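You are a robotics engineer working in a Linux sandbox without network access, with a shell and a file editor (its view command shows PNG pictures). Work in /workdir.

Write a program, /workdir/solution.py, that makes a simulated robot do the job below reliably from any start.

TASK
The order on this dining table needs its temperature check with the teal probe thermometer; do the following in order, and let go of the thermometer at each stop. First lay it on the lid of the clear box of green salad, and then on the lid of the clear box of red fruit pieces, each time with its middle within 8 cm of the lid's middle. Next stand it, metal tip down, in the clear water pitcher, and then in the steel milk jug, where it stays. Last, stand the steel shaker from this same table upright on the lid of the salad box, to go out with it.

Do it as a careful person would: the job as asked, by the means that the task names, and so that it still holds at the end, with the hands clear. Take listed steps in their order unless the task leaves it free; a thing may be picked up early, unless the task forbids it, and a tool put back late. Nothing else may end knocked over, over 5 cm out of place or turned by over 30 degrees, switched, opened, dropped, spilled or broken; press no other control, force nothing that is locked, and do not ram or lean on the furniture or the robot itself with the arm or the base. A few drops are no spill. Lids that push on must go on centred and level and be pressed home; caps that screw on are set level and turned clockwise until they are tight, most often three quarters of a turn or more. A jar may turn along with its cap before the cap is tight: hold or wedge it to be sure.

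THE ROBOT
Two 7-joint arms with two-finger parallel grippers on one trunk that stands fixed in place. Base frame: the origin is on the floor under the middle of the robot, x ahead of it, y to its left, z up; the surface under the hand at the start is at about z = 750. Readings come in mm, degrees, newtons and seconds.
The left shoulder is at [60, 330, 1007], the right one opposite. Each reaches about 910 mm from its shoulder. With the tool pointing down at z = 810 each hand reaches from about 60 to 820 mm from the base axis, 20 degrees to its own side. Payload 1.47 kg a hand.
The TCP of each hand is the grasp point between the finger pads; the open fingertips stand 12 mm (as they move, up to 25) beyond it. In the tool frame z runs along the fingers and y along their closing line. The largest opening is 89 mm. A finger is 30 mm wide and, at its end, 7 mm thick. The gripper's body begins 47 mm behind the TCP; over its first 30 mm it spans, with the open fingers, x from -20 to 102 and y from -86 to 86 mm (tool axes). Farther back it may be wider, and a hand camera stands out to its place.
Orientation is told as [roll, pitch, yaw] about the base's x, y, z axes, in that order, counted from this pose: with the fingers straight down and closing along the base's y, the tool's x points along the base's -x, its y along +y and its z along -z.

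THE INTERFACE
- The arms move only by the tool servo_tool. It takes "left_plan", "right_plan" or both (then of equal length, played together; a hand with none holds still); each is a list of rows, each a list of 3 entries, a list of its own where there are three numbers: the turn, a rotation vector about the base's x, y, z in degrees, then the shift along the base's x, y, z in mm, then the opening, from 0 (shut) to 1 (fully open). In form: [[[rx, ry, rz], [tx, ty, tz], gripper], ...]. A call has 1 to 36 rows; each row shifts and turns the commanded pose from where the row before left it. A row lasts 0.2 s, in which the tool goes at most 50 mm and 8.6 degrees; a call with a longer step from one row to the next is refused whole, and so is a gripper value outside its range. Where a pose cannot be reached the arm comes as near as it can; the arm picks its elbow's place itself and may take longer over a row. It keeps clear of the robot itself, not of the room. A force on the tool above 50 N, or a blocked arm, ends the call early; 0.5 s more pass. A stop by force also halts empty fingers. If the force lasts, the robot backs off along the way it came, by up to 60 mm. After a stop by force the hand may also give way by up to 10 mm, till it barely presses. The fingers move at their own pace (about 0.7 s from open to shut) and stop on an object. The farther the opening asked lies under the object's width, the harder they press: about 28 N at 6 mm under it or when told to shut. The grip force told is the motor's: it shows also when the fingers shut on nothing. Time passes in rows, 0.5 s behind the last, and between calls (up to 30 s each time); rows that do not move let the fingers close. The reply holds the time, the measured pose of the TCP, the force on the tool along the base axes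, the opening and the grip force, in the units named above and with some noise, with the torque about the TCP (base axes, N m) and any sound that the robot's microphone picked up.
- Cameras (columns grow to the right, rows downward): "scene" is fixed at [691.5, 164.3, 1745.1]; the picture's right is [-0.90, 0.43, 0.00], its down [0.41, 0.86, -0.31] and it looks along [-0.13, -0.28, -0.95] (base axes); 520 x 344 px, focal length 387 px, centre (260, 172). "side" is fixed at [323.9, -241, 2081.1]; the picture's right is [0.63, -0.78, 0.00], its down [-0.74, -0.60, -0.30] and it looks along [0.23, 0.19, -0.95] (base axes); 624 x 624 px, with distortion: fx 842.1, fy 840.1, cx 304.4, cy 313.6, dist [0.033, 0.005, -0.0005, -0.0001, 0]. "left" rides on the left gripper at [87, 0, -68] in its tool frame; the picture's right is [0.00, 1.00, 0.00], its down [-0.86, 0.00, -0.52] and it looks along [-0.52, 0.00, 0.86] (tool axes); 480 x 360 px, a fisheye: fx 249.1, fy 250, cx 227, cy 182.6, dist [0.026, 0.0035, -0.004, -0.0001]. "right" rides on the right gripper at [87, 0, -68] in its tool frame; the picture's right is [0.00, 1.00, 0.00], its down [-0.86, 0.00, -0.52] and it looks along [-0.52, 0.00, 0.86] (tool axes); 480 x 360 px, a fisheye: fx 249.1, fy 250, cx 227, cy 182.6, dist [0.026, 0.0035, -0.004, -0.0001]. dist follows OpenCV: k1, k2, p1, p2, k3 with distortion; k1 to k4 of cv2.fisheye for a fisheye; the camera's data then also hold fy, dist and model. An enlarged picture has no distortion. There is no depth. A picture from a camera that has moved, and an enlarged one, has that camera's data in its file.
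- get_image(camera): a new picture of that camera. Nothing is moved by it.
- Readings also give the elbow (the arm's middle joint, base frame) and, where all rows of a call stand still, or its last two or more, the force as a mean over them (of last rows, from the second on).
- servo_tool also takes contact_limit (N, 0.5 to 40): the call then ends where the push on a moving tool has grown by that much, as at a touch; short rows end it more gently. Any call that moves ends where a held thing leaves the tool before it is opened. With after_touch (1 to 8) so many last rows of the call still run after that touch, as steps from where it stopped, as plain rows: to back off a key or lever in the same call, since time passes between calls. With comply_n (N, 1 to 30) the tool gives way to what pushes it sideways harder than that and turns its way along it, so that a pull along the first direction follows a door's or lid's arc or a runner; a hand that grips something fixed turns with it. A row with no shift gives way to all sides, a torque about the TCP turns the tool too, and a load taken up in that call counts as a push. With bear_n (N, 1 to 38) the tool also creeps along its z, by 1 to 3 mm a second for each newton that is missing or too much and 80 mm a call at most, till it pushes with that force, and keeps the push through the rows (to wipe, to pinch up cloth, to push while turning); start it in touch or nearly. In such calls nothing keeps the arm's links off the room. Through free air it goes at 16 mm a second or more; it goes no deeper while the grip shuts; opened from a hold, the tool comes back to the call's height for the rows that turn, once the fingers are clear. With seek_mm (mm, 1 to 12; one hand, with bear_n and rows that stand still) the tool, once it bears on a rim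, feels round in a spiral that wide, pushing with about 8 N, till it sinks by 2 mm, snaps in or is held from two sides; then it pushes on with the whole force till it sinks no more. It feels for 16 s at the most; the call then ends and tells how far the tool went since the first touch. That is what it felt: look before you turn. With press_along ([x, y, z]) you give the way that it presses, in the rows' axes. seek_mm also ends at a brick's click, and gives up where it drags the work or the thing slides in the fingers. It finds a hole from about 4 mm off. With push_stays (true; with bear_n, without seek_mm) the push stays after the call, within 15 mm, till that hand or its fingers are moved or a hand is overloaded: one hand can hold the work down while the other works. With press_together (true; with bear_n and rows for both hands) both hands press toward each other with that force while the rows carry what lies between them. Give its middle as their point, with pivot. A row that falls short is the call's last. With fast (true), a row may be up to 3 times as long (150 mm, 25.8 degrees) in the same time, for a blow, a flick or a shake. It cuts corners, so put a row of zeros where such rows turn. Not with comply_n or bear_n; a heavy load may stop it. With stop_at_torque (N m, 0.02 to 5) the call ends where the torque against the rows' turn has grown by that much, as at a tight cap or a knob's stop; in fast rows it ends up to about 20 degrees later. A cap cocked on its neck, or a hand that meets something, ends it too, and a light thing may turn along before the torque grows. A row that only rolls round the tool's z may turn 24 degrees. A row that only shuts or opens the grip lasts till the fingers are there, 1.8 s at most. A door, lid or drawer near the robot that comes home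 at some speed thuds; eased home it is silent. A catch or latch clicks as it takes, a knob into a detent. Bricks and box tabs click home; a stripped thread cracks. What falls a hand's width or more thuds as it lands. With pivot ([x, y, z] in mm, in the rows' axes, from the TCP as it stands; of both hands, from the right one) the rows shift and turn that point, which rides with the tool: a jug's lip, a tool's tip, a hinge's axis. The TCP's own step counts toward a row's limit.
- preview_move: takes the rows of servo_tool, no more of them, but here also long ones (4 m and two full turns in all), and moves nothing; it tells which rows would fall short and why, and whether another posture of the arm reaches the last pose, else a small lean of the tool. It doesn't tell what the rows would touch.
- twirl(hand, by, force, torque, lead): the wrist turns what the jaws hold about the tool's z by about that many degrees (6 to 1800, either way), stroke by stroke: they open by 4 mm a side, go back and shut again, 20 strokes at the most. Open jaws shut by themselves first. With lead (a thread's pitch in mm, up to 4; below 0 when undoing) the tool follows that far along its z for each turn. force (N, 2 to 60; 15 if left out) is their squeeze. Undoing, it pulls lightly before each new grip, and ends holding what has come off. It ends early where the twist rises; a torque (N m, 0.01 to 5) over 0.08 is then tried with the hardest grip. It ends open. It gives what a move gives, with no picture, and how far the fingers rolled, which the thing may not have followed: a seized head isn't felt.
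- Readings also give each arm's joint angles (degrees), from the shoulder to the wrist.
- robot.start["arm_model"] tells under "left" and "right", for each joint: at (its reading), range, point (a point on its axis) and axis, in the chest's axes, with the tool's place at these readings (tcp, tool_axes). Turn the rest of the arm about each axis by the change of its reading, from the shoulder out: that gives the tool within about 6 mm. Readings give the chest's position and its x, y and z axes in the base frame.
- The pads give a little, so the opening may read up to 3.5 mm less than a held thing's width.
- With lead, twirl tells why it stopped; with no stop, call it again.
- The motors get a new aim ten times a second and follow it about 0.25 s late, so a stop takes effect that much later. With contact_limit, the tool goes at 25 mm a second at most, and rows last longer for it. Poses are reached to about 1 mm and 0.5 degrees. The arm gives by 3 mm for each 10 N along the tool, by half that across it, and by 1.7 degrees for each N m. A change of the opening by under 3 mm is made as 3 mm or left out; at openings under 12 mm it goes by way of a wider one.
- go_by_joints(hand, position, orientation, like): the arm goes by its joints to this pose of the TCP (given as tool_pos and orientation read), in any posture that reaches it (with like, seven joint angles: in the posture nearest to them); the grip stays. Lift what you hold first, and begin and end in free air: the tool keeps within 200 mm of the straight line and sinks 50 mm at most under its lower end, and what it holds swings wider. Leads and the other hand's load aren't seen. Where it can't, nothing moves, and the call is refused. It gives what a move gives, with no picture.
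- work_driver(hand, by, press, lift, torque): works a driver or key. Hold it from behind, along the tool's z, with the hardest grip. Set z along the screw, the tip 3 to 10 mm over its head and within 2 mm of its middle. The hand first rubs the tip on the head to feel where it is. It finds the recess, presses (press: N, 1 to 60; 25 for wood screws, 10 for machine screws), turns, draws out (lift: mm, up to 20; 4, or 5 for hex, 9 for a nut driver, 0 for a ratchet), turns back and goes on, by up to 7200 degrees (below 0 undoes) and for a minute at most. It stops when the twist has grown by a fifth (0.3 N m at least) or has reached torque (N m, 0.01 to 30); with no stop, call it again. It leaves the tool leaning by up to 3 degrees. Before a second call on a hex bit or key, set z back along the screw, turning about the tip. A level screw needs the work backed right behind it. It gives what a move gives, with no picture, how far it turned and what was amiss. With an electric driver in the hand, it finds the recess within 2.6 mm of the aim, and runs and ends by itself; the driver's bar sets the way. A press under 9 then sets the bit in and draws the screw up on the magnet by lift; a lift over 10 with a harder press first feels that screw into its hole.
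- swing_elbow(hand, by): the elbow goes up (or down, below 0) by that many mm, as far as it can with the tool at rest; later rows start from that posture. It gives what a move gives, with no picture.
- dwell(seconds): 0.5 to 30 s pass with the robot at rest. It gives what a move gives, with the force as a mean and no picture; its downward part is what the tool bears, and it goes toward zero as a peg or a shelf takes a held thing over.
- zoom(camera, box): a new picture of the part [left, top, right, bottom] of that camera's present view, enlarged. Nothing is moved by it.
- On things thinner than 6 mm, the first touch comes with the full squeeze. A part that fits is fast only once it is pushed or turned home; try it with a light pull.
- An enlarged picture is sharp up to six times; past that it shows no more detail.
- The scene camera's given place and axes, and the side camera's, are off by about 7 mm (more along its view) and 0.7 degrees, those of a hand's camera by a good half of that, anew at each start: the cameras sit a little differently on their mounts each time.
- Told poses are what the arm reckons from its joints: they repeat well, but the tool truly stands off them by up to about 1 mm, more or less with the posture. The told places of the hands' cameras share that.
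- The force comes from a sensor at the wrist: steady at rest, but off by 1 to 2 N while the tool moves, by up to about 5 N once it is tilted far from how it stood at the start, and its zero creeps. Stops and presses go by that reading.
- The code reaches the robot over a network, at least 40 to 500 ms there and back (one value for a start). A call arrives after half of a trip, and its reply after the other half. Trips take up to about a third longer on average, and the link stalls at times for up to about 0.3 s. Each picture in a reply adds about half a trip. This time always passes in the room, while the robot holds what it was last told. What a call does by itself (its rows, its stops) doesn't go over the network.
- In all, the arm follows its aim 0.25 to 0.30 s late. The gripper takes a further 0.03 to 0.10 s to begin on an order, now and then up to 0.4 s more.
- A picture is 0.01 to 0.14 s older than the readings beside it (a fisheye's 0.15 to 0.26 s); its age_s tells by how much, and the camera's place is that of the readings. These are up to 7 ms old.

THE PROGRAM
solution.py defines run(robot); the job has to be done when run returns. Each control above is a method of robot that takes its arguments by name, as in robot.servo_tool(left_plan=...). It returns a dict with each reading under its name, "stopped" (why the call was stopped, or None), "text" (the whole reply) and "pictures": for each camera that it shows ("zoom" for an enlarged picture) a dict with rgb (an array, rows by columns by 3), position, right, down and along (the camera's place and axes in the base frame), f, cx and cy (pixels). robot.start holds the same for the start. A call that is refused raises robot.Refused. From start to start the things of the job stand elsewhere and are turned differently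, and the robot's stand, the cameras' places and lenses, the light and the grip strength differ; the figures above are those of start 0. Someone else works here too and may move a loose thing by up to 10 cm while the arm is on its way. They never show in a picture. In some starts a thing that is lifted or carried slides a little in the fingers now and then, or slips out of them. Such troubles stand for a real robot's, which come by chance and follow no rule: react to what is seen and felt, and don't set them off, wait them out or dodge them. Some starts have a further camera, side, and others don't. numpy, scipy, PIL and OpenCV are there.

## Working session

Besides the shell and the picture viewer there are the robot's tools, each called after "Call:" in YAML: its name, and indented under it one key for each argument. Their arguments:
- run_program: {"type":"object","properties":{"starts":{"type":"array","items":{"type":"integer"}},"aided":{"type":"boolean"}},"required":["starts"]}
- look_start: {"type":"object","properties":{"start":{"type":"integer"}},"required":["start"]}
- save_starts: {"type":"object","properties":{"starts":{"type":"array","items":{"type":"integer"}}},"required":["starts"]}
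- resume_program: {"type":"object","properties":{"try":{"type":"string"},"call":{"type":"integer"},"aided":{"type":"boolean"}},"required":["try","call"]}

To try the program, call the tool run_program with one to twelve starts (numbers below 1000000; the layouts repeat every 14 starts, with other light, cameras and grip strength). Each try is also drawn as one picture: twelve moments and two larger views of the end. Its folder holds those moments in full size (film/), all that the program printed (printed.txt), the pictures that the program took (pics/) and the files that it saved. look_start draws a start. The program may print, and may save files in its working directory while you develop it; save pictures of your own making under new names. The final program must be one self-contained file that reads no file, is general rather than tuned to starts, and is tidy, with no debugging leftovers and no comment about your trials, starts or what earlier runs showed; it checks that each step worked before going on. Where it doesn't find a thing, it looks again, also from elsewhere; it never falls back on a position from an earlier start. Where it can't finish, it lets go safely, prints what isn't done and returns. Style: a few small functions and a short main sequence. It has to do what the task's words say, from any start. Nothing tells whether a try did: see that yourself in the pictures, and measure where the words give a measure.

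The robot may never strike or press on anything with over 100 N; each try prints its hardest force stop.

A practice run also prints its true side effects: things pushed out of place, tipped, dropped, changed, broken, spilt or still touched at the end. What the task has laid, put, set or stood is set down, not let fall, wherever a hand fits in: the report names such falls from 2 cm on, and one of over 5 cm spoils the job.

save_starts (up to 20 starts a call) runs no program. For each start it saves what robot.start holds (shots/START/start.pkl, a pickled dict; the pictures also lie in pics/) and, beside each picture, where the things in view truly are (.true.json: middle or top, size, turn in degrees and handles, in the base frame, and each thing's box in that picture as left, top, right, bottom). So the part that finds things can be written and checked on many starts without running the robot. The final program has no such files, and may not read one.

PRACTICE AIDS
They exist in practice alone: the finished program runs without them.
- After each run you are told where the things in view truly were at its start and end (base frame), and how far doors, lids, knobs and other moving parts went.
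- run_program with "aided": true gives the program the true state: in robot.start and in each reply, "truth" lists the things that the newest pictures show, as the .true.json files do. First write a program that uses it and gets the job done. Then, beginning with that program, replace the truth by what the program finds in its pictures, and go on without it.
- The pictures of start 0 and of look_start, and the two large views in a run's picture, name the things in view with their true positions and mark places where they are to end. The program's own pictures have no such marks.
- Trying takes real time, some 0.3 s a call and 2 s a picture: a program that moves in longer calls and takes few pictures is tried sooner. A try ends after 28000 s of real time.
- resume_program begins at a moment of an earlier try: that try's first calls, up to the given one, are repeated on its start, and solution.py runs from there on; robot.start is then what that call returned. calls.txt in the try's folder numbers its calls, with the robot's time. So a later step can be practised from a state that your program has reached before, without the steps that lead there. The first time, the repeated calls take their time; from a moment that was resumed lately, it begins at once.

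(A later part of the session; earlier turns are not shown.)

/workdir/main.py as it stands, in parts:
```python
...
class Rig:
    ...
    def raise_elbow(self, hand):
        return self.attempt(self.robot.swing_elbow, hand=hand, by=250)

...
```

View /workdir/runs/029_start121/film.png

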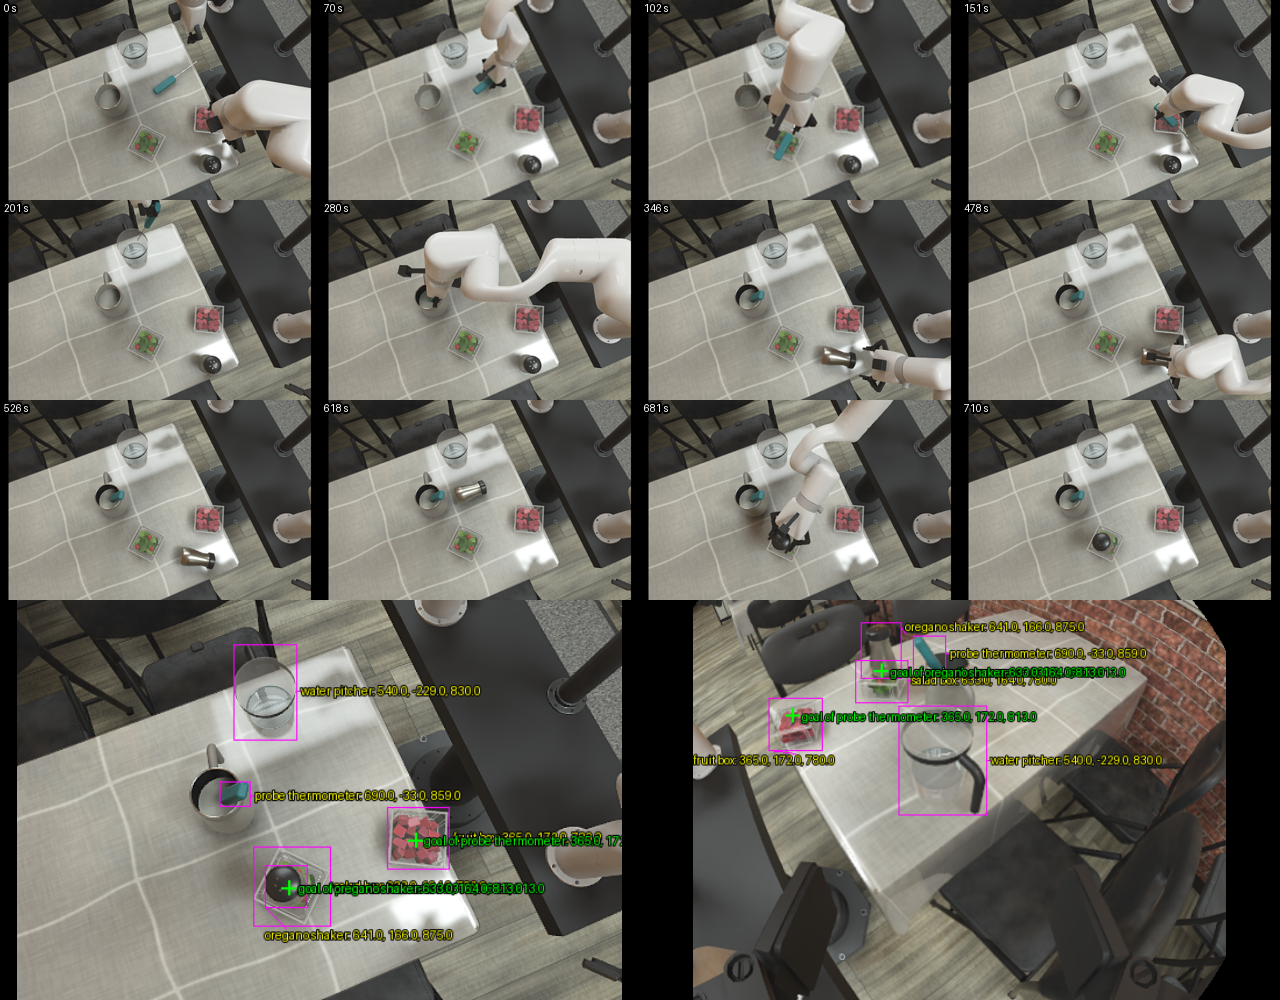

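View /workdir/runs/029_start118/film.png

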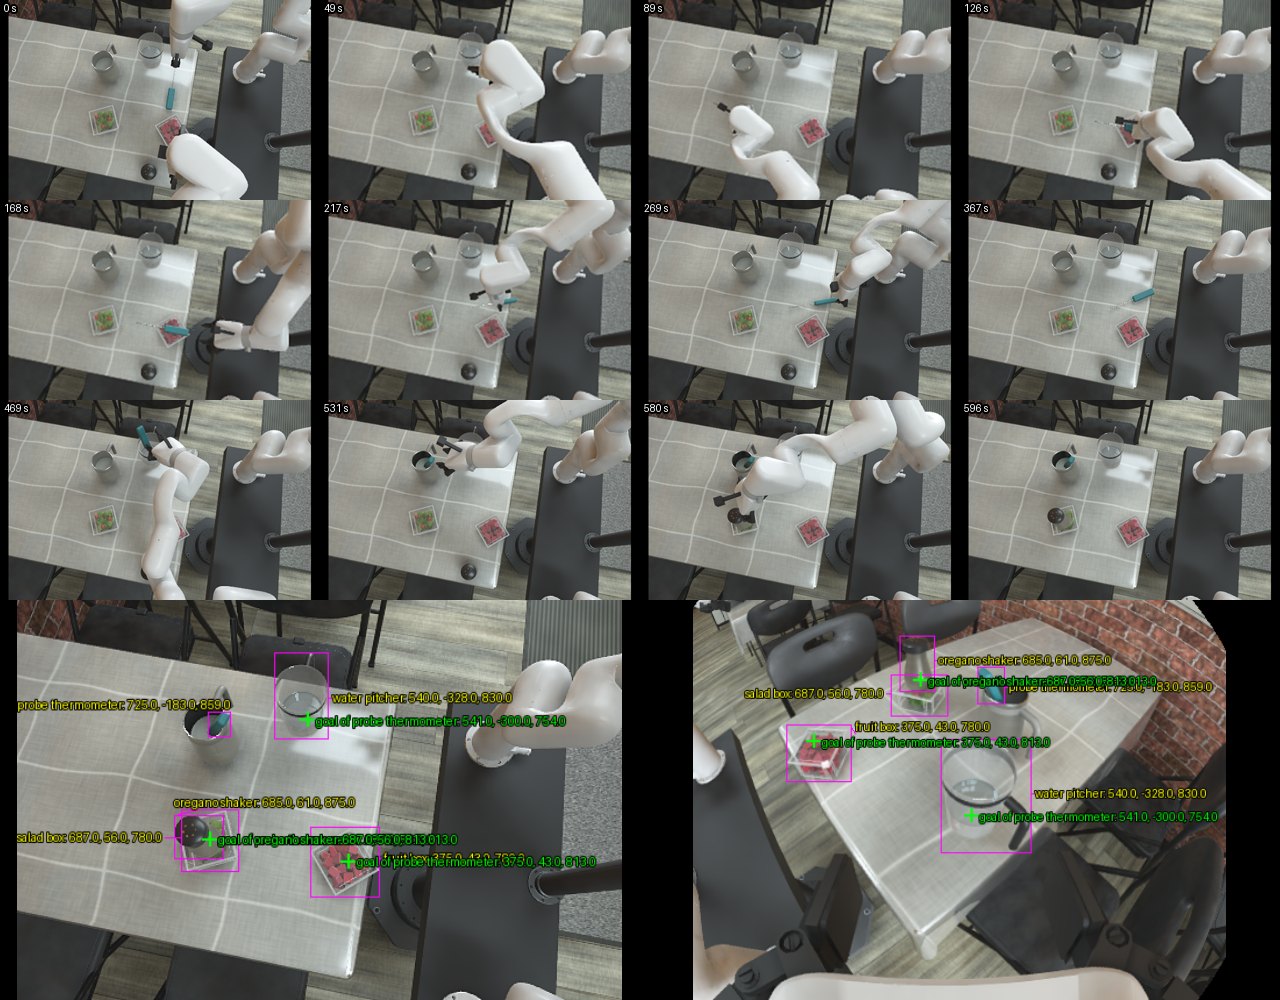

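```bash
cd /workdir && ls runs/029_start121 runs/029_start121/pics | head -30; head -c 3000 runs/029_start121/calls.txt; for d in runs/029_*; do echo $d $(wc -c < $d/printed.txt); done
```

```text
runs/029_start121:
calls.txt
film
film.png
pics
printed.txt
solution.py

runs/029_start121/pics:
000_left.json
000_left.png
000_right.json
000_right.png
000_scene.json
000_scene.png
000_side.json
000_side.png
006_left.json
006_left.png
007_right.json
007_right.png
011_left.json
011_left.png
012_right.json
012_right.png
016_left.json
016_left.png
017_right.json
017_right.png
018_scene.json
1 1.4 s servo_tool
2 2.3 s servo_tool
3 6.3 s go_by_joints
4 10.6 s go_by_joints
5 10.8 s get_image
6 11.2 s get_image
7 13.2 s go_by_joints
8 15.1 s go_by_joints
9 15.4 s get_image
10 15.7 s get_image
11 18.7 s go_by_joints
12 22.1 s go_by_joints
13 22.4 s get_image
14 22.8 s get_image
15 39.9 s get_image
16 46.8 s go_by_joints
17 47.1 s preview_move
18 49.1 s servo_tool
19 49.3 s preview_move
20 50.7 s servo_tool
21 56.9 s servo_tool
22 57.1 s get_image
23 57.5 s get_image
24 57.9 s get_image
25 69.7 s servo_tool
26 70.0 s get_image
27 71.3 s servo_tool
28 72.9 s servo_tool
29 73.4 s preview_move
30 77.2 s servo_tool
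31 77.4 s get_image
32 77.8 s get_image
33 78.2 s get_image
34 82.3 s servo_tool
35 84.4 s servo_tool
36 85.8 s servo_tool
37 90.2 s servo_tool
38 90.4 s get_image
39 90.8 s get_image
40 91.2 s get_image
41 102.0 s servo_tool
42 105.1 s go_by_joints
43 108.5 s go_by_joints
44 108.7 s preview_move
45 110.9 s servo_tool
46 111.2 s preview_move
47 112.4 s servo_tool
48 116.0 s servo_tool
49 116.3 s get_image
50 116.7 s get_image
51 117.1 s get_image
52 127.4 s servo_tool
53 127.7 s get_image
54 129.7 s servo_tool
55 131.1 s servo_tool
56 131.7 s preview_move
57 136.4 s servo_tool
58 136.7 s get_image
59 137.1 s get_image
60 137.5 s get_image
61 141.6 s servo_tool
62 144.1 s servo_tool
63 145.4 s servo_tool
64 150.1 s servo_tool
65 150.3 s get_image
66 150.7 s get_image
67 151.1 s get_image
68 163.5 s servo_tool
69 165.8 s go_by_joints
70 168.6 s go_by_joints
71 168.9 s preview_move
72 171.6 s servo_tool
73 171.8 s preview_move
74 172.8 s servo_tool
75 177.6 s servo_tool
76 177.9 s get_image
77 178.2 s get_image
78 178.6 s get_image
79 189.7 s servo_tool
80 189.9 s get_image
81 191.3 s servo_tool
82 192.8 s servo_tool
83 193.6 s preview_move
84 200.3 s servo_tool
85 200.5 s get_image
86 200.9 s get_image
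87 201.3 s get_image
88 211.6 s servo_tool
89 213.5 s servo_tool
90 214.6 s servo_tool
91 219.0 s servo_tool
92 219.2 s get_image
93 219.6 s get_image
94 220.0 s get_image
95 227.9 s servo_tool
96 231.7 s go_by_joints
97 234.7 s go_by_joints
98 234.9 s preview_move
99 236.5 s servo_tool
100 236.7 s preview_move
101 237.7 s servo_tool
102 238.6 s servo_tool
103 238.9 s get_image
104 239.3 s get_image
105 239.7 s get_image
106 249.5 s servo_tool
107 249.8 s get_image
108 251.8 s servo_tool
109 255.5 s servo_tool
110 256.1 s preview_move
111 259.4 s servo_tool
112 259.7 s get_image
113 260.1 s get_image
114 260.4 s get_image
115 270.6 s servo_tool
116 273.3 s servo_tool
117 274.6 s servo_tool
118 279.0 s servo_tool
119 279.2 s get_image
120 279.6 s get_image
121 280.0 s get_image
122 288.6 s servo_tool
123 291.3 s go_by_joints
124 294.4 s go_by_joints
125 294.7 s preview_move
126 296.6 s servo_tool
127 296.9 s preview_move
128 298.2 s servo_tool
129 301.4 s servo_tool
130 301.6 s get_image
131 302.0 s get_image
132 302.4 s get_image
133 308.4 s servo_tool
134 308.6 s get_image
135 310.6 s servo_tool
136 312.0 s servo_tool
137 312.5 s prevruns/029_start112 0
runs/029_start113 0
runs/029_start114 0
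runs/029_start115 0
runs/029_start116 0
runs/029_start117 0
runs/029_start118 0
runs/029_start119 0
runs/029_start120 0
runs/029_start121 0
runs/029_start122 0
runs/029_start123 0
```

```bash
cd /workdir && cat > sheet.py <<'E'
import sys,glob,cv2,numpy as np
d,cam=sys.argv[1],sys.argv[2]
fs=sorted(glob.glob(f'runs/{d}/pics/*_{cam}.png'))
if len(sys.argv)>3: fs=[f for f in fs if int(sys.argv[3])<=int(f.split('/')[-1][:3])<=int(sys.argv[4])]
W=int(sys.argv[5]) if len(sys.argv)>5 else 320; H=W*2//3; n=1920//W
ims=[]
for f in fs:
    im=cv2.resize(cv2.imread(f),(W,H),interpolation=cv2.INTER_AREA); cv2.putText(im,f.split('/')[-1][:-4],(3,14),0,0.5,(0,255,255),1); ims.append(im)
while len(ims)%n: ims.append(ims[0]*0)
cv2.imwrite('/tmp/sheet_%s.png'%d[-3:],np.vstack([np.hstack(ims[i:i+n]) for i in range(0,len(ims),n)])); print(len(fs))
E
python sheet.py 029_start118 scene; python sheet.py 029_start116 scene; python sheet.py 029_start121 scene 120 500
```

```text
30
26
20
```

View /tmp/sheet_118.png

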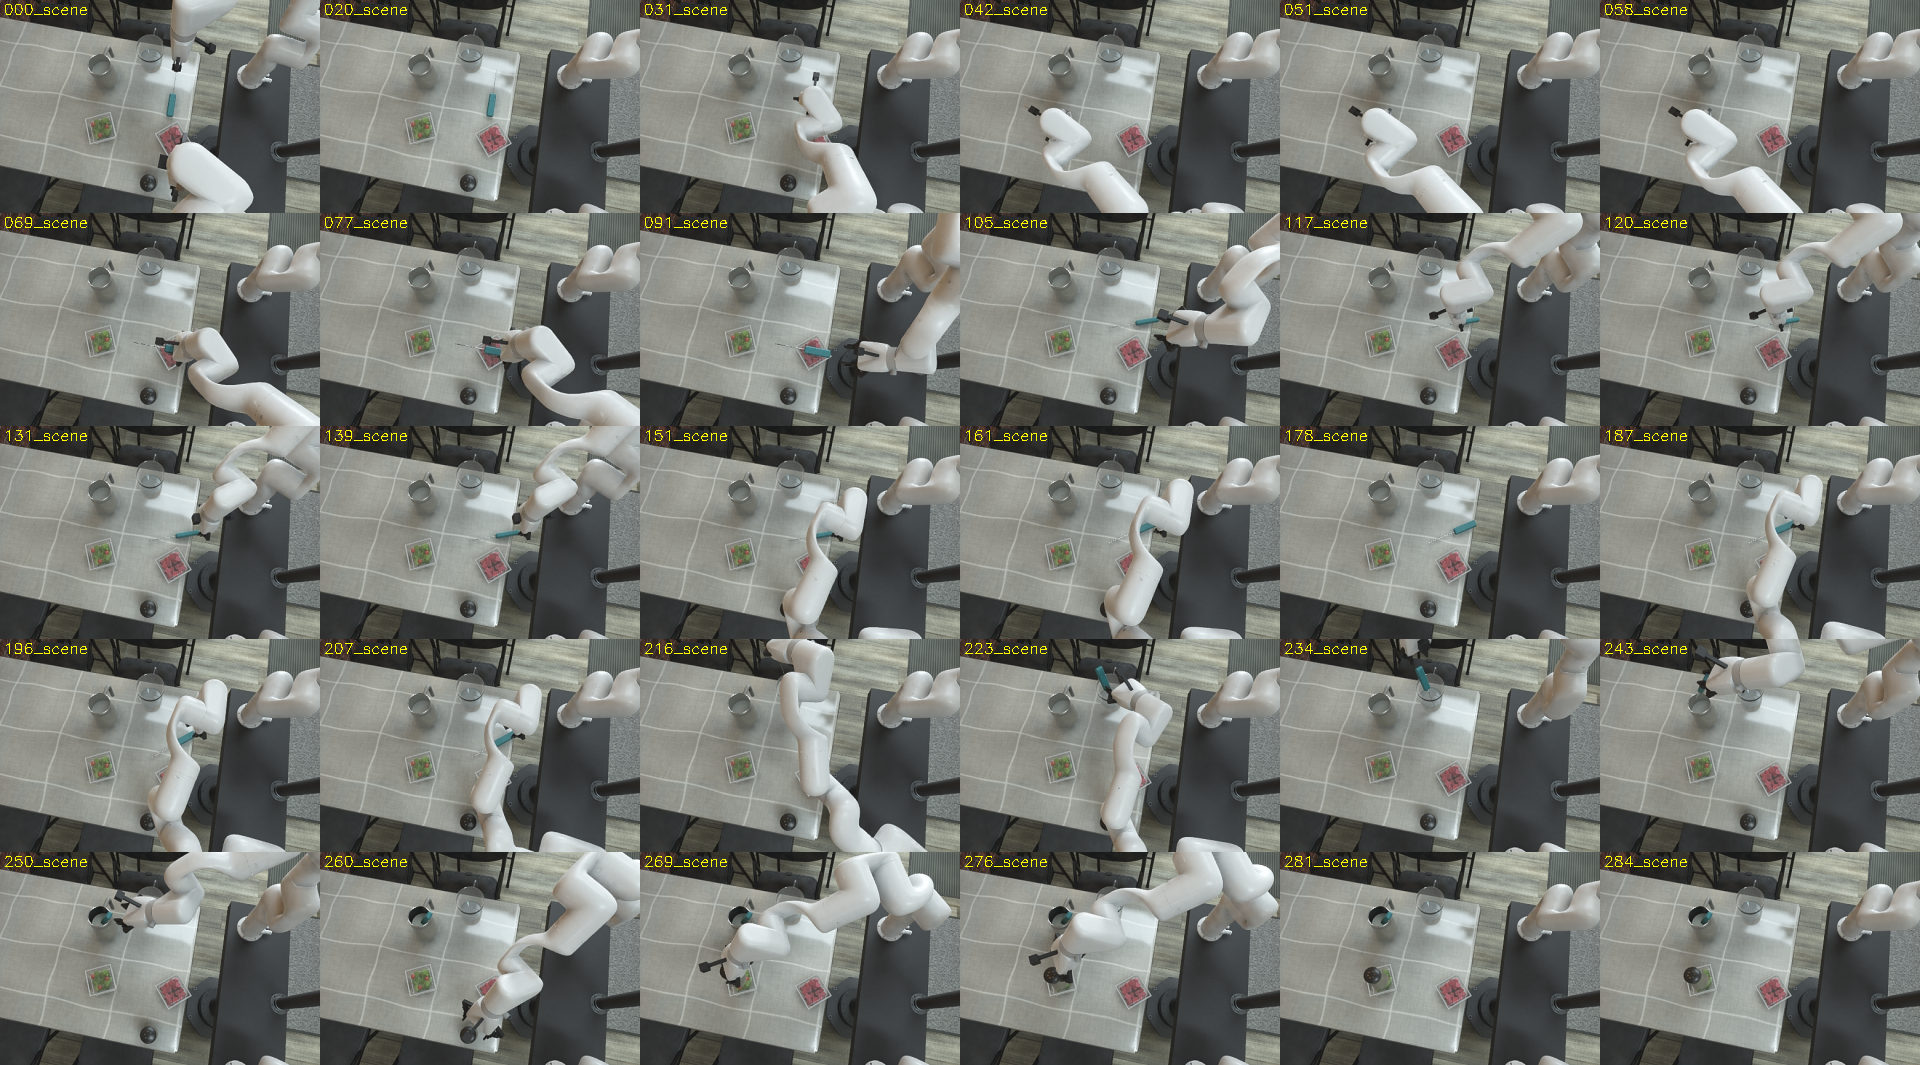

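View /tmp/sheet_116.png

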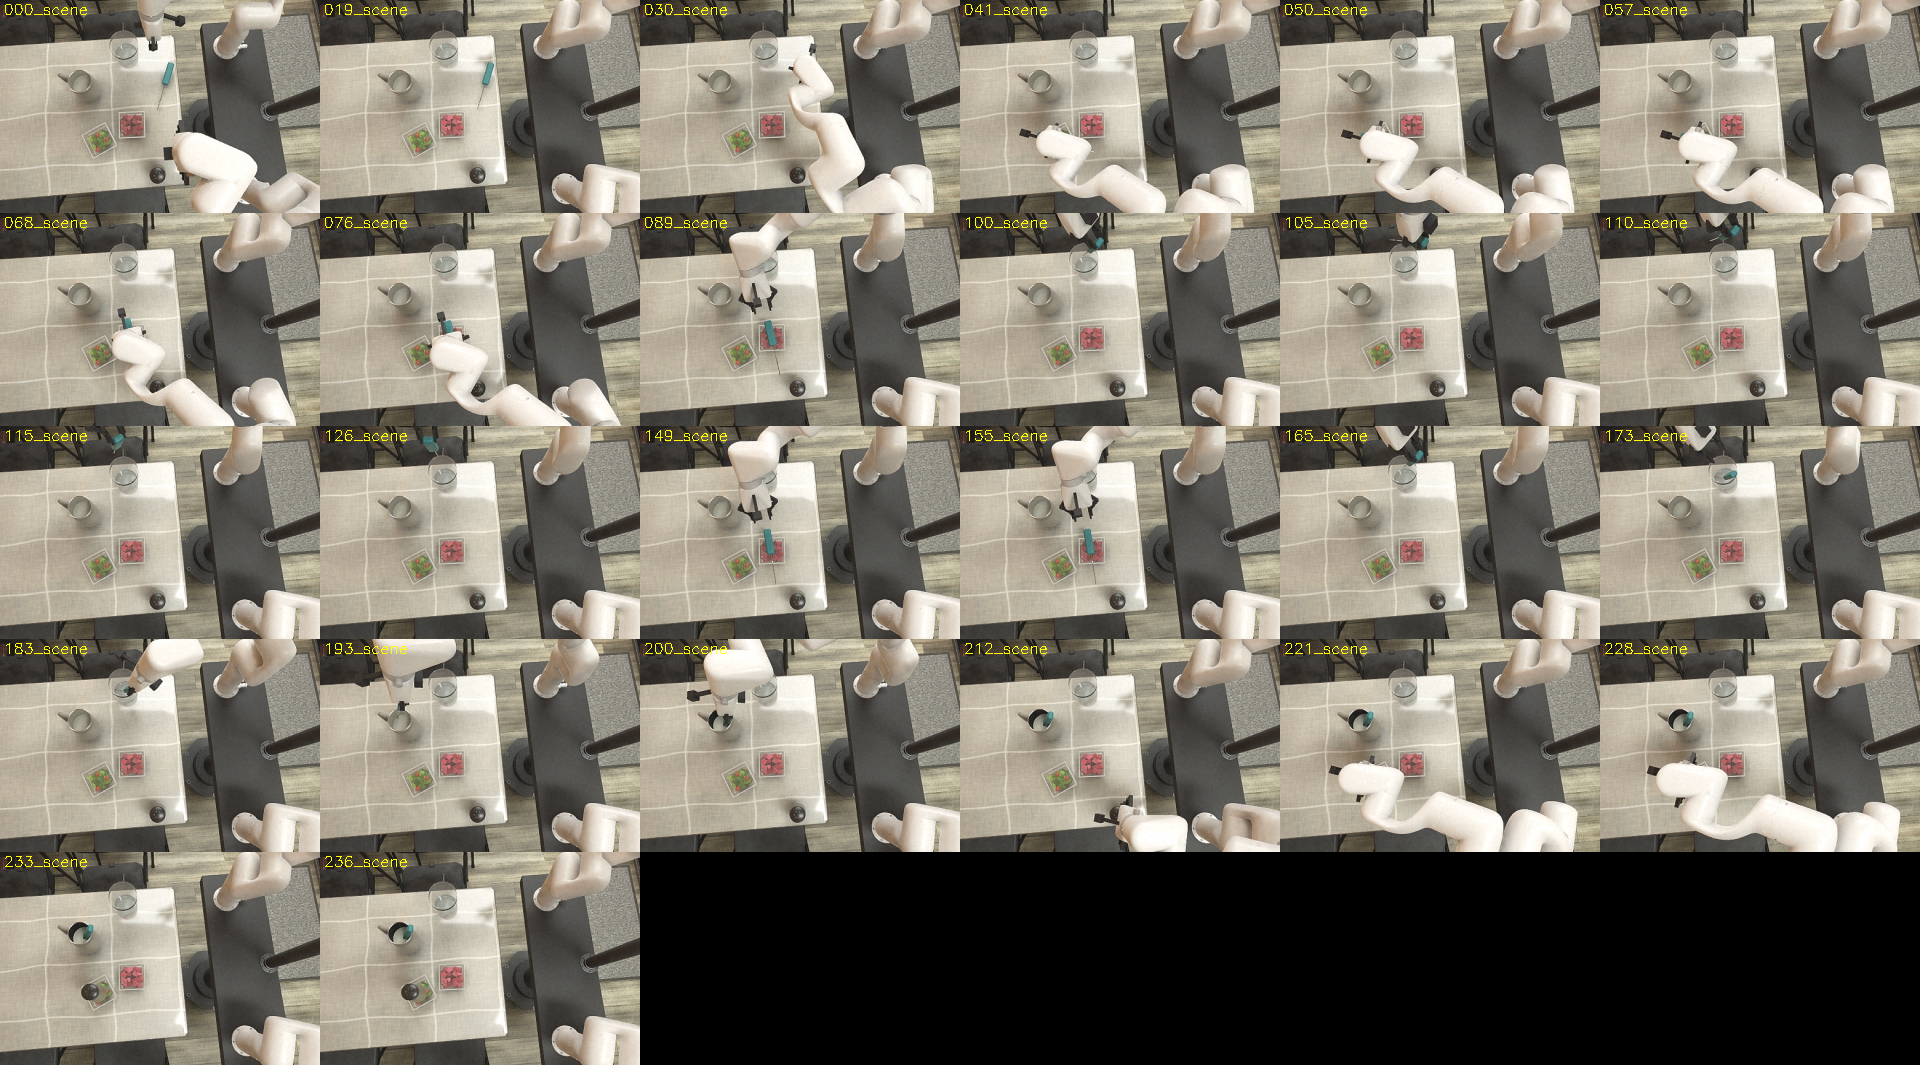

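View /tmp/sheet_121.png

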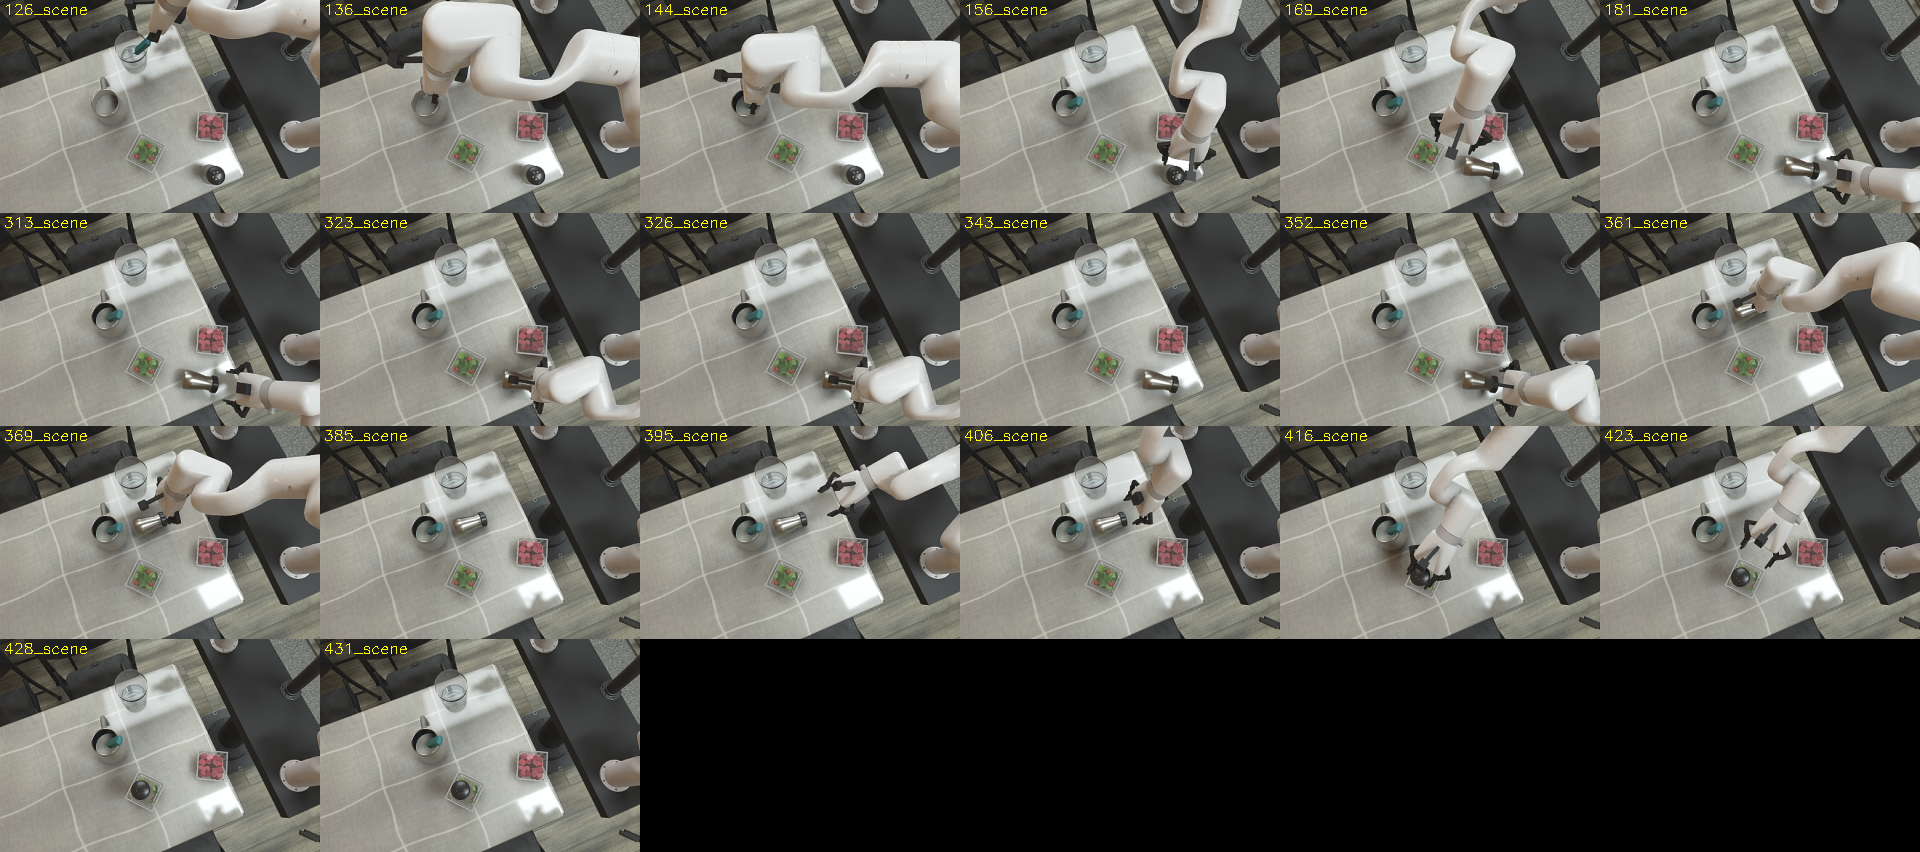

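```bash
cd /workdir && cat peek.py; echo ----; cat topple.py; echo ----; sed -n 76,104p runs/029_start118/calls.txt | tr '\n' ';'; echo; sed -n 70,150p runs/029_start116/calls.txt | tr '\n' ';'; echo; sed -n 133,160p runs/029_start121/calls.txt | tr '\n' ';'; cat runs/029_start118/pics/117_scene.json | head -c 600; cat ov.py
```

```text
def run(robot):
    rig = Rig(robot); print(robot.start["text"][:900])
    for cam in ("left", "right", "scene"): rig.picture(cam)
    for h in SIDE: print(h, _r(rig.pose(h)), robot.start[h + "_width"])
    for n, at in _TRUE.items(): print(n, _r(at))
    print("tip", _r(along(_TRUE[PROBE], TIP)))
    for h in SIDE: print("hold", h, _r(relative(rig.pose(h), _TRUE[PROBE])), _r(relative(rig.pose(h), flipped(_TRUE[PROBE]))))
    _pk.dump(dict(log=_LOG), open("log.pkl", "wb"))
----


# ---- practice only: the shaker is first tipped over on the table
STEPS = STEPS[4:]
_TP = []
_put = put_down
def put_down(rig, world, name, target, hand, grip, hold):
    if _TP: return _put(rig, world, name, target, hand, grip, hold)
    _TP.append(1); rng = np.random.default_rng(int(rig.robot.start["pictures"]["scene"]["rgb"].sum()) % 100000 + 1)
    cones = posts(world, [name]); goals = []
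    while len(goals) < 8:
        g = np.array([rng.uniform(380, 800), world[SHAKER][1] - rng.uniform(80, 430), TABLE + 109, rng.uniform(0, 360), rng.choice([-38, 38])]); e = holding(g, hold)
        if load_gap(name, g, cones) > 45 and np.isfinite(merit(hand, e, hand_gap(hand, e, 89, cones) - 15)) and stretch(hand, raised(e, 45)) < REACH: goals.append(g)
    g = carry(rig, world, hand, name, hold, goals)
    if g is not None: lower(rig, hand, name, hold, g)
    _note("    DROP tilted", _r(g)); rig.let_go(hand, name); rig.robot.dwell(seconds=3)
    return False
----
76 179.9 s get_image;77 181.4 s servo_tool;78 182.8 s servo_tool;79 183.4 s preview_move;80 185.4 s servo_tool;81 187.6 s dwell;82 189.0 s servo_tool;83 193.4 s servo_tool;84 193.7 s get_image;85 194.0 s get_image;86 194.4 s get_image;87 204.9 s servo_tool;88 207.3 s go_by_joints;89 207.5 s preview_move;90 209.5 s servo_tool;91 209.8 s preview_move;92 210.8 s servo_tool;93 216.7 s servo_tool;94 216.9 s get_image;95 217.2 s get_image;96 217.6 s get_image;97 224.8 s get_image;98 225.2 s get_image;99 225.5 s get_image;100 237.2 s servo_tool;101 241.4 s go_by_joints;102 241.6 s preview_move;103 243.6 s servo_tool;104 243.9 s preview_move;
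70 158.5 s servo_tool;71 162.9 s servo_tool;72 163.1 s get_image;73 163.6 s get_image;74 163.9 s get_image;75 174.9 s servo_tool;76 175.1 s get_image;77 176.6 s servo_tool;78 178.1 s servo_tool;79 178.8 s preview_move;80 185.6 s servo_tool;81 185.8 s get_image;82 186.1 s get_image;83 186.4 s get_image;84 188.9 s preview_move;85 191.3 s servo_tool;86 191.5 s get_image;87 191.8 s get_image;88 192.2 s get_image;89 194.6 s preview_move;90 196.5 s servo_tool;91 196.7 s get_image;92 197.1 s get_image;93 197.4 s get_image;94 200.1 s preview_move;95 202.2 s servo_tool;96 202.4 s get_image;97 202.8 s get_image;98 203.1 s get_image;99 213.4 s servo_tool;100 217.2 s servo_tool;101 225.9 s servo_tool;102 228.1 s dwell;103 228.6 s preview_move;104 230.8 s servo_tool;105 231.0 s get_image;106 231.3 s get_image;107 231.6 s get_image;108 235.9 s dwell;109 236.5 s preview_move;110 244.5 s servo_tool;111 245.8 s servo_tool;112 248.4 s servo_tool;113 252.4 s servo_tool;114 255.4 s servo_tool;115 257.6 s dwell;116 258.0 s preview_move;117 259.3 s servo_tool;118 261.9 s servo_tool;119 265.7 s servo_tool;120 268.7 s servo_tool;121 270.9 s dwell;122 276.1 s servo_tool;123 277.2 s servo_tool;124 281.6 s servo_tool;125 281.8 s get_image;126 282.1 s get_image;127 282.4 s get_image;128 291.9 s preview_move;129 292.8 s servo_tool;130 294.4 s servo_tool;131 294.6 s get_image;132 295.0 s get_image;133 295.3 s get_image;134 306.2 s servo_tool;135 306.4 s get_image;136 308.5 s servo_tool;137 309.8 s servo_tool;138 310.4 s preview_move;139 317.2 s servo_tool;140 317.4 s get_image;141 317.8 s get_image;142 318.1 s get_image;143 328.6 s servo_tool;144 330.6 s servo_tool;145 331.7 s servo_tool;146 336.0 s servo_tool;147 336.3 s get_image;148 336.6 s get_image;149 336.9 s get_image;150 343.8 s servo_tool;
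133 308.4 s servo_tool;134 308.6 s get_image;135 310.6 s servo_tool;136 312.0 s servo_tool;137 312.5 s preview_move;138 315.0 s servo_tool;139 317.2 s dwell;140 318.8 s servo_tool;141 323.2 s servo_tool;142 323.4 s get_image;143 323.8 s get_image;144 324.2 s get_image;145 328.7 s servo_tool;146 331.6 s go_by_joints;147 334.5 s go_by_joints;148 334.8 s preview_move;149 336.7 s servo_tool;150 337.0 s preview_move;151 338.3 s servo_tool;152 344.7 s servo_tool;153 345.0 s get_image;154 345.4 s get_image;155 345.8 s get_image;156 352.9 s servo_tool;157 353.1 s get_image;158 355.2 s servo_tool;159 356.6 s servo_tool;160 357.2 s preview_move;{"position": [412.9, 169.7, 1749.0], "right": [-0.9801, -0.1985, 0.0], "down": [-0.1914, 0.9449, -0.2655], "along": [0.0527, -0.2602, -0.9641], "f": 365.3, "cx": 260.0, "cy": 172.0, "age_s": 0.079}import pickle,sys,numpy as np,cv2
from main import *
def load(run,s):
    return pickle.load(open(f'runs/{run}_start{s}/log.pkl','rb'))
def view(D,i):
    e=D['log'][i]; return View(e['pic'],D['shifts'][e['cam']])
def draw(v,name,poses,half=70,scale=4,cols=((0,255,0),(255,0,0),(255,255,0))):
    c=v.project(poses[0][:3]); img=v.picture['rgb']
    M=np.float32([[scale,0,-(c[0]-half)*scale],[0,scale,-(c[1]-half)*scale]])
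    out=cv2.warpAffine(img,M,(2*half*scale,)*2,flags=cv2.INTER_CUBIC)
    for pose,col in zip(poses,cols):
        points, runs, face, other, rounding = np.split(np.array(OUTLINE[name]), [3, 6, 9, 12], 1); P=pose[None]
        rays = np.einsum("nji,nj->ni", axes(P), v.eye - P[:, :3])[:, None] - points
        shown = np.einsum("nki,ki->nk", rays, face) * np.einsum("nki,ki->nk", rays, other) < 0
        o = unit(np.cross(runs, rays)); pts = points + rounding * o * np.sign((o * (face + other)).sum(-1, keepdims=True))
        for p in v.project(place_points(P,pts))[0][shown[0]]:
            q=(p-c+half)*scale; cv2.circle(out,(int(q[0]),int(q[1])),2,col,-1)
    return out
def tile(ims,cols,path):
    h=max(i.shape[0] for i in ims); ims=[cv2.resize(i,(h,h)) for i in ims]; ims+=[0*ims[0]]*(-len(ims)%cols)
    cv2.imwrite(path,np.vstack([np.hstack(ims[i:i+cols]) for i in range(0,len(ims),cols)])[...,::-1])
if __name__=='__main__':
    ims=[]
    for a in sys.argv[1:]:
        run,s,i=a.split(':'); D=load(run,s); i=int(i)
        c=next(c for c in D['calls'] if c['f']=='find' and c['ids'][0]==i and c['name']==PROBE)
        print(a,{k:v.round(1) for k,v in D['shifts'].items()})
        T=D['log'][c['ids'][-1]]['true'][PROBE]
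        V=[view(D,j) for j in c['ids']]
        print([ [round(float(v.match(PROBE,p[None])[0]),2) for v in V] for p in (T,c['out'])])
        for v in V:
            near=np.linalg.norm(v.eye-T[:3])<300
            ims.append(draw(v,PROBE,[T,c['out']],*((100,2) if near else (40,5))))
    tile(ims,3,'v/ov.png')
```

```bash
cd /workdir && cat main.py dbg.py peek.py > solution.py; sed -n 100,185p runs/029_start118/calls.txt | tr '\n' ';' | sed 's/ s / /g; s/servo_tool/S/g; s/get_image/I/g; s/preview_move/P/g; s/go_by_joints/J/g'; echo; echo; sed -n 158,330p runs/029_start121/calls.txt | tr '\n' ';' | sed 's/ s / /g; s/servo_tool/S/g; s/get_image/I/g; s/preview_move/P/g; s/go_by_joints/J/g; s/swing_elbow/E/g'
```

```text
100 237.2 S;101 241.4 J;102 241.6 P;103 243.6 S;104 243.9 P;105 244.9 S;106 250.8 S;107 251.0 I;108 251.4 I;109 251.8 I;110 262.4 S;111 262.6 I;112 263.8 S;113 268.2 S;114 268.4 I;115 268.8 I;116 269.1 I;117 280.5 S;118 283.2 J;119 287.3 J;120 287.6 P;121 289.6 S;122 289.8 P;123 290.8 S;124 296.7 S;125 297.0 I;126 297.3 I;127 297.7 I;128 308.6 S;129 308.9 I;130 310.4 S;131 312.1 S;132 313.6 S;133 317.9 S;134 318.2 I;135 318.6 I;136 318.9 I;137 326.7 S;138 328.1 S;139 330.6 S;140 333.7 J;141 337.2 J;142 337.5 I;143 337.8 I;144 339.9 J;145 342.4 J;146 342.7 I;147 343.0 I;148 346.1 J;149 350.3 J;150 350.5 I;151 350.8 I;152 367.1 I;153 374.0 J;154 374.2 P;155 376.2 S;156 376.4 P;157 377.8 S;158 383.9 S;159 384.1 I;160 384.5 I;161 384.9 I;162 395.3 S;163 395.6 I;164 397.1 S;165 398.7 S;166 400.1 S;167 404.5 S;168 404.7 I;169 405.1 I;170 405.5 I;171 416.4 S;172 417.5 J;173 417.8 P;174 419.8 S;175 420.0 P;176 420.9 S;177 427.0 S;178 427.2 I;179 427.6 I;180 428.0 I;181 438.7 S;182 438.9 I;183 440.2 S;184 441.8 S;185 442.4 P;

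158 355.2 S;159 356.6 S;160 357.2 P;161 359.1 E;162 359.3 P;163 360.0 P;164 361.1 E;165 361.3 P;166 362.1 P;167 363.1 E;168 363.4 P;169 364.1 P;170 365.1 E;171 365.4 P;172 366.2 P;173 367.2 E;174 367.5 P;175 368.3 P;176 369.4 E;177 369.6 P;178 371.8 dwell;179 372.5 P;180 373.6 E;181 373.9 P;182 374.5 P;183 375.6 E;184 375.9 P;185 376.6 P;186 377.7 E;187 377.9 P;188 378.6 P;189 379.7 E;190 380.0 P;191 380.7 P;192 381.8 E;193 382.0 P;194 382.8 P;195 383.8 E;196 384.1 P;197 386.3 dwell;198 387.1 P;199 388.1 E;200 388.4 P;201 389.1 P;202 390.1 E;203 390.4 P;204 391.1 P;205 392.2 E;206 392.4 P;207 393.2 P;208 394.3 E;209 394.5 P;210 395.3 P;211 396.4 E;212 396.6 P;213 397.6 P;214 398.6 E;215 398.9 P;216 401.1 dwell;217 401.9 P;218 402.9 E;219 403.2 P;220 403.9 P;221 404.9 E;222 405.1 P;223 405.8 P;224 406.9 E;225 407.1 P;226 407.9 P;227 408.9 E;228 409.1 P;229 409.9 P;230 411.0 E;231 411.2 P;232 412.0 P;233 413.0 E;234 413.2 P;235 415.5 dwell;236 416.2 P;237 417.2 E;238 417.5 P;239 418.1 P;240 419.2 E;241 419.4 P;242 420.1 P;243 421.2 E;244 421.4 P;245 422.2 P;246 423.2 E;247 423.4 P;248 424.2 P;249 425.3 E;250 425.5 P;251 426.3 P;252 427.3 E;253 427.6 P;254 429.8 dwell;255 430.5 P;256 431.6 E;257 431.8 P;258 432.5 P;259 433.6 E;260 433.8 P;261 434.5 P;262 435.6 E;263 435.8 P;264 436.5 P;265 437.6 E;266 437.8 P;267 438.5 P;268 439.6 E;269 439.8 P;270 440.6 P;271 441.6 E;272 441.9 P;273 444.1 dwell;274 444.5 P;275 445.9 S;276 448.5 S;277 450.9 S;278 452.3 S;279 456.8 S;280 457.0 I;281 457.4 I;282 457.8 I;283 463.9 S;284 467.8 J;285 468.1 P;286 470.0 S;287 470.2 P;288 471.2 S;289 477.1 S;290 477.4 I;291 477.8 I;292 478.2 I;293 481.5 I;294 481.9 I;295 482.3 I;296 486.3 S;297 487.3 S;298 490.2 S;299 492.1 J;300 495.6 J;301 495.8 I;302 496.1 I;303 498.2 J;304 500.7 J;305 501.0 I;306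 501.3 I;307 504.3 J;308 508.5 J;309 508.8 I;310 509.1 I;311 526.5 I;312 529.9 J;313 530.1 P;314 532.1 S;315 532.3 P;316 533.3 S;317 539.4 S;318 539.6 I;319 540.0 I;320 540.5 I;321 547.7 S;322 548.0 I;323 550.0 S;324 551.6 S;325 552.2 P;326 557.1 S;327 557.4 I;328 557.8 I;329 558.2 I;330 560.7 S;
```

Call:
resume_program:
  try: "029_start118"
  call: 80
  aided: true

```text
start 118: the program ran to its end; ended at 187 s after 3 calls; force stops 0; side effects: none; picture: runs/030_start118/film.png
truly, at the start (base frame, mm): probe thermometer middle [410.0, -175.0, 760.0], turned 92.0 degrees; salad box middle [687.0, 56.0, 780.0], turned 117.0 degrees; fruit box middle [375.0, 42.0, 780.0], turned -139.0 degrees; water pitcher top [540.0, -300.0, 754.0], turned -100.0 degrees; oregano shaker middle [440.0, 230.0, 815.0], turned 0.0 degrees; water pitcher middle [540.0, -329.0, 830.0], turned 0.0 degrees; milk jug middle [730.0, -216.0, 825.0], turned -6.0 degrees
truly, at the end (base frame, mm): probe thermometer middle [392.0, -88.0, 766.0], turned -159.0 degrees; salad box middle [687.0, 56.0, 780.0], turned 117.0 degrees; fruit box middle [375.0, 43.0, 780.0], turned -139.0 degrees; water pitcher top [540.0, -300.0, 754.0], turned -100.0 degrees; milk jug top [733.0, -187.0, 754.0], turned -126.0 degrees; oregano shaker middle [440.0, 230.0, 815.0], turned 0.0 degrees; water pitcher middle [540.0, -329.0, 830.0], turned 0.0 degrees; milk jug middle [730.0, -216.0, 825.0], turned -6.0 degrees
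clock: 185.4
left_tool_pos: [350.0, 449.8, 1119.8]
left_orientation: [0.2, 61.9, 130.1]
left_contact_force: [0.2, 0.1, -0.2]
left_ft_torque: [-0.01, 0.01, -0.04]
left_width: 54.0
left_gripper_force: 0.0
left_joint angles: [16.2, -64.9, -52.6, 140.9, 13.0, 67.8, -76.1]
left_elbow: [-169.9, 440.0, 1160.0]
right_tool_pos: [348.5, -26.0, 967.3]
right_orientation: [0.0, 34.6, 170.7]
right_contact_force: [-0.2, -0.1, -0.5]
right_ft_torque: [0.01, -0.06, 0.01]
right_width: 0.0
right_gripper_force: 18.9
right_joint angles: [32.3, -19.8, 25.9, 142.6, -33.1, 46.0, 88.6]
right_elbow: [1.1, -340.1, 1299.0]
right joints allow a turn about the tool's z of: [140.0, -270.0]
chest position: [-0.1, -0.1, 1006.9]
chest axes: [[1.0, -0.0001, 0.0], [0.0001, 1.0, 0.0001], [0.0, -0.0001, 1.0]]
stopped in row 6 (right hand): the held thing left the tool; the commanded pose is now the measured one
left [350.0, 449.8, 1119.8, -50.1, 61.9] 54.0
right [348.5, -26.0, 967.3, -9.3, 34.6] 0.0
thermometer [333.6, -110.2, 766.0, 20.9, 90.0]
salad box [687.0, 56.0, 810.0, 117.0, 0.0]
fruit box [375.0, 43.0, 810.0, -139.0, 0.0]
shaker [440.0, 230.0, 859.0, 0.0, 0.0]
water pitcher [540.0, -300.0, 910.0, -90.0, 0.0]
milk jug [732.8, -187.1, 900.0, -95.6, 0.0]
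tip [501.8, -46.2, 766.0, 20.9, 90.0]
hold left [-114.8, 372.0, 536.2, 70.9, 28.1] [-114.8, 372.0, 536.2, 250.9, -151.9]
hold right [-115.2, 85.6, 165.1, 30.2, 55.4] [-115.2, 85.6, 165.1, 210.2, -124.6]
```

Call:
resume_program:
  try: "029_start116"
  call: 80
  aided: true

```text
start 116: the program ran to its end; ended at 187 s after 3 calls; force stops 0; side effects: probe is still touched; picture: runs/031_start116/film.png
truly, at the start (base frame, mm): probe thermometer middle [378.0, -152.0, 760.0], turned -111.0 degrees; salad box middle [676.0, 75.0, 780.0], turned -155.0 degrees; fruit box middle [534.0, 20.0, 780.0], turned 88.0 degrees; water pitcher top [540.0, -300.0, 754.0], turned -100.0 degrees; oregano shaker middle [440.0, 230.0, 815.0], turned 0.0 degrees; water pitcher middle [540.0, -329.0, 830.0], turned 0.0 degrees; milk jug middle [750.0, -171.0, 825.0], turned 65.0 degrees
truly, at the end (base frame, mm): probe thermometer middle [499.0, -260.0, 1043.0], turned 140.0 degrees; salad box middle [676.0, 75.0, 780.0], turned -155.0 degrees; fruit box middle [534.0, 20.0, 780.0], turned 88.0 degrees; water pitcher top [540.0, -300.0, 754.0], turned -100.0 degrees; cook line stand middle [-3280.0, 3300.0, 380.0], turned 0.0 degrees; milk jug top [724.0, -159.0, 754.0], turned -55.0 degrees; oregano shaker middle [440.0, 230.0, 815.0], turned 0.0 degrees; water pitcher middle [540.0, -329.0, 830.0], turned 0.0 degrees; milk jug middle [750.0, -171.0, 825.0], turned 65.0 degrees
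clock: 185.6
left_tool_pos: [349.8, 450.0, 1120.5]
left_orientation: [0.1, 62.1, 130.1]
left_contact_force: [1.2, 2.0, 0.3]
left_ft_torque: [-0.12, 0.12, -0.3]
left_width: 54.1
left_gripper_force: 0.0
left_joint angles: [16.1, -64.8, -52.6, 140.9, 13.2, 67.7, -76.2]
left_elbow: [-170.0, 440.1, 1159.9]
right_tool_pos: [478.1, -241.9, 1149.2]
right_orientation: [0.0, -24.4, 140.2]
right_contact_force: [-0.3, 0.2, -0.5]
right_ft_torque: [-0.04, -0.05, 0.0]
right_width: 32.0
right_gripper_force: 27.8
right_joint angles: [-9.7, 7.5, 12.8, 78.1, 15.9, 112.1, 46.7]
right_elbow: [149.9, -334.1, 1291.2]
right joints allow a turn about the tool's z of: [130.0, -220.0]
chest position: [-0.1, 0.0, 1006.9]
chest axes: [[1.0, 0.0, 0.0001], [0.0, 1.0, 0.0], [-0.0001, 0.0, 1.0]]
left [349.8, 450.0, 1120.5, -50.0, 62.1] 54.1
right [478.1, -241.9, 1149.2, -39.8, -24.4] 32.0
thermometer [478.7, -242.4, 1099.4, -40.8, 25.5]
salad box [676.0, 75.0, 810.0, -155.0, 0.0]
fruit box [534.0, 20.0, 810.0, 88.0, 0.0]
shaker [440.0, 230.0, 859.0, 0.0, 0.0]
water pitcher [540.0, -300.0, 910.0, -90.0, 0.0]
milk jug [723.6, -159.0, 900.0, -24.4, 0.0]
tip [537.3, -293.0, 936.9, -40.8, 25.5]
hold left [268.3, 346.5, 551.8, 9.2, -36.6] [268.3, 346.5, 551.8, 189.2, -87.6]
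hold right [21.3, 0.1, 45.0, -1.0, 49.9] [21.3, 0.1, 45.0, 179.0, -1.1]
```

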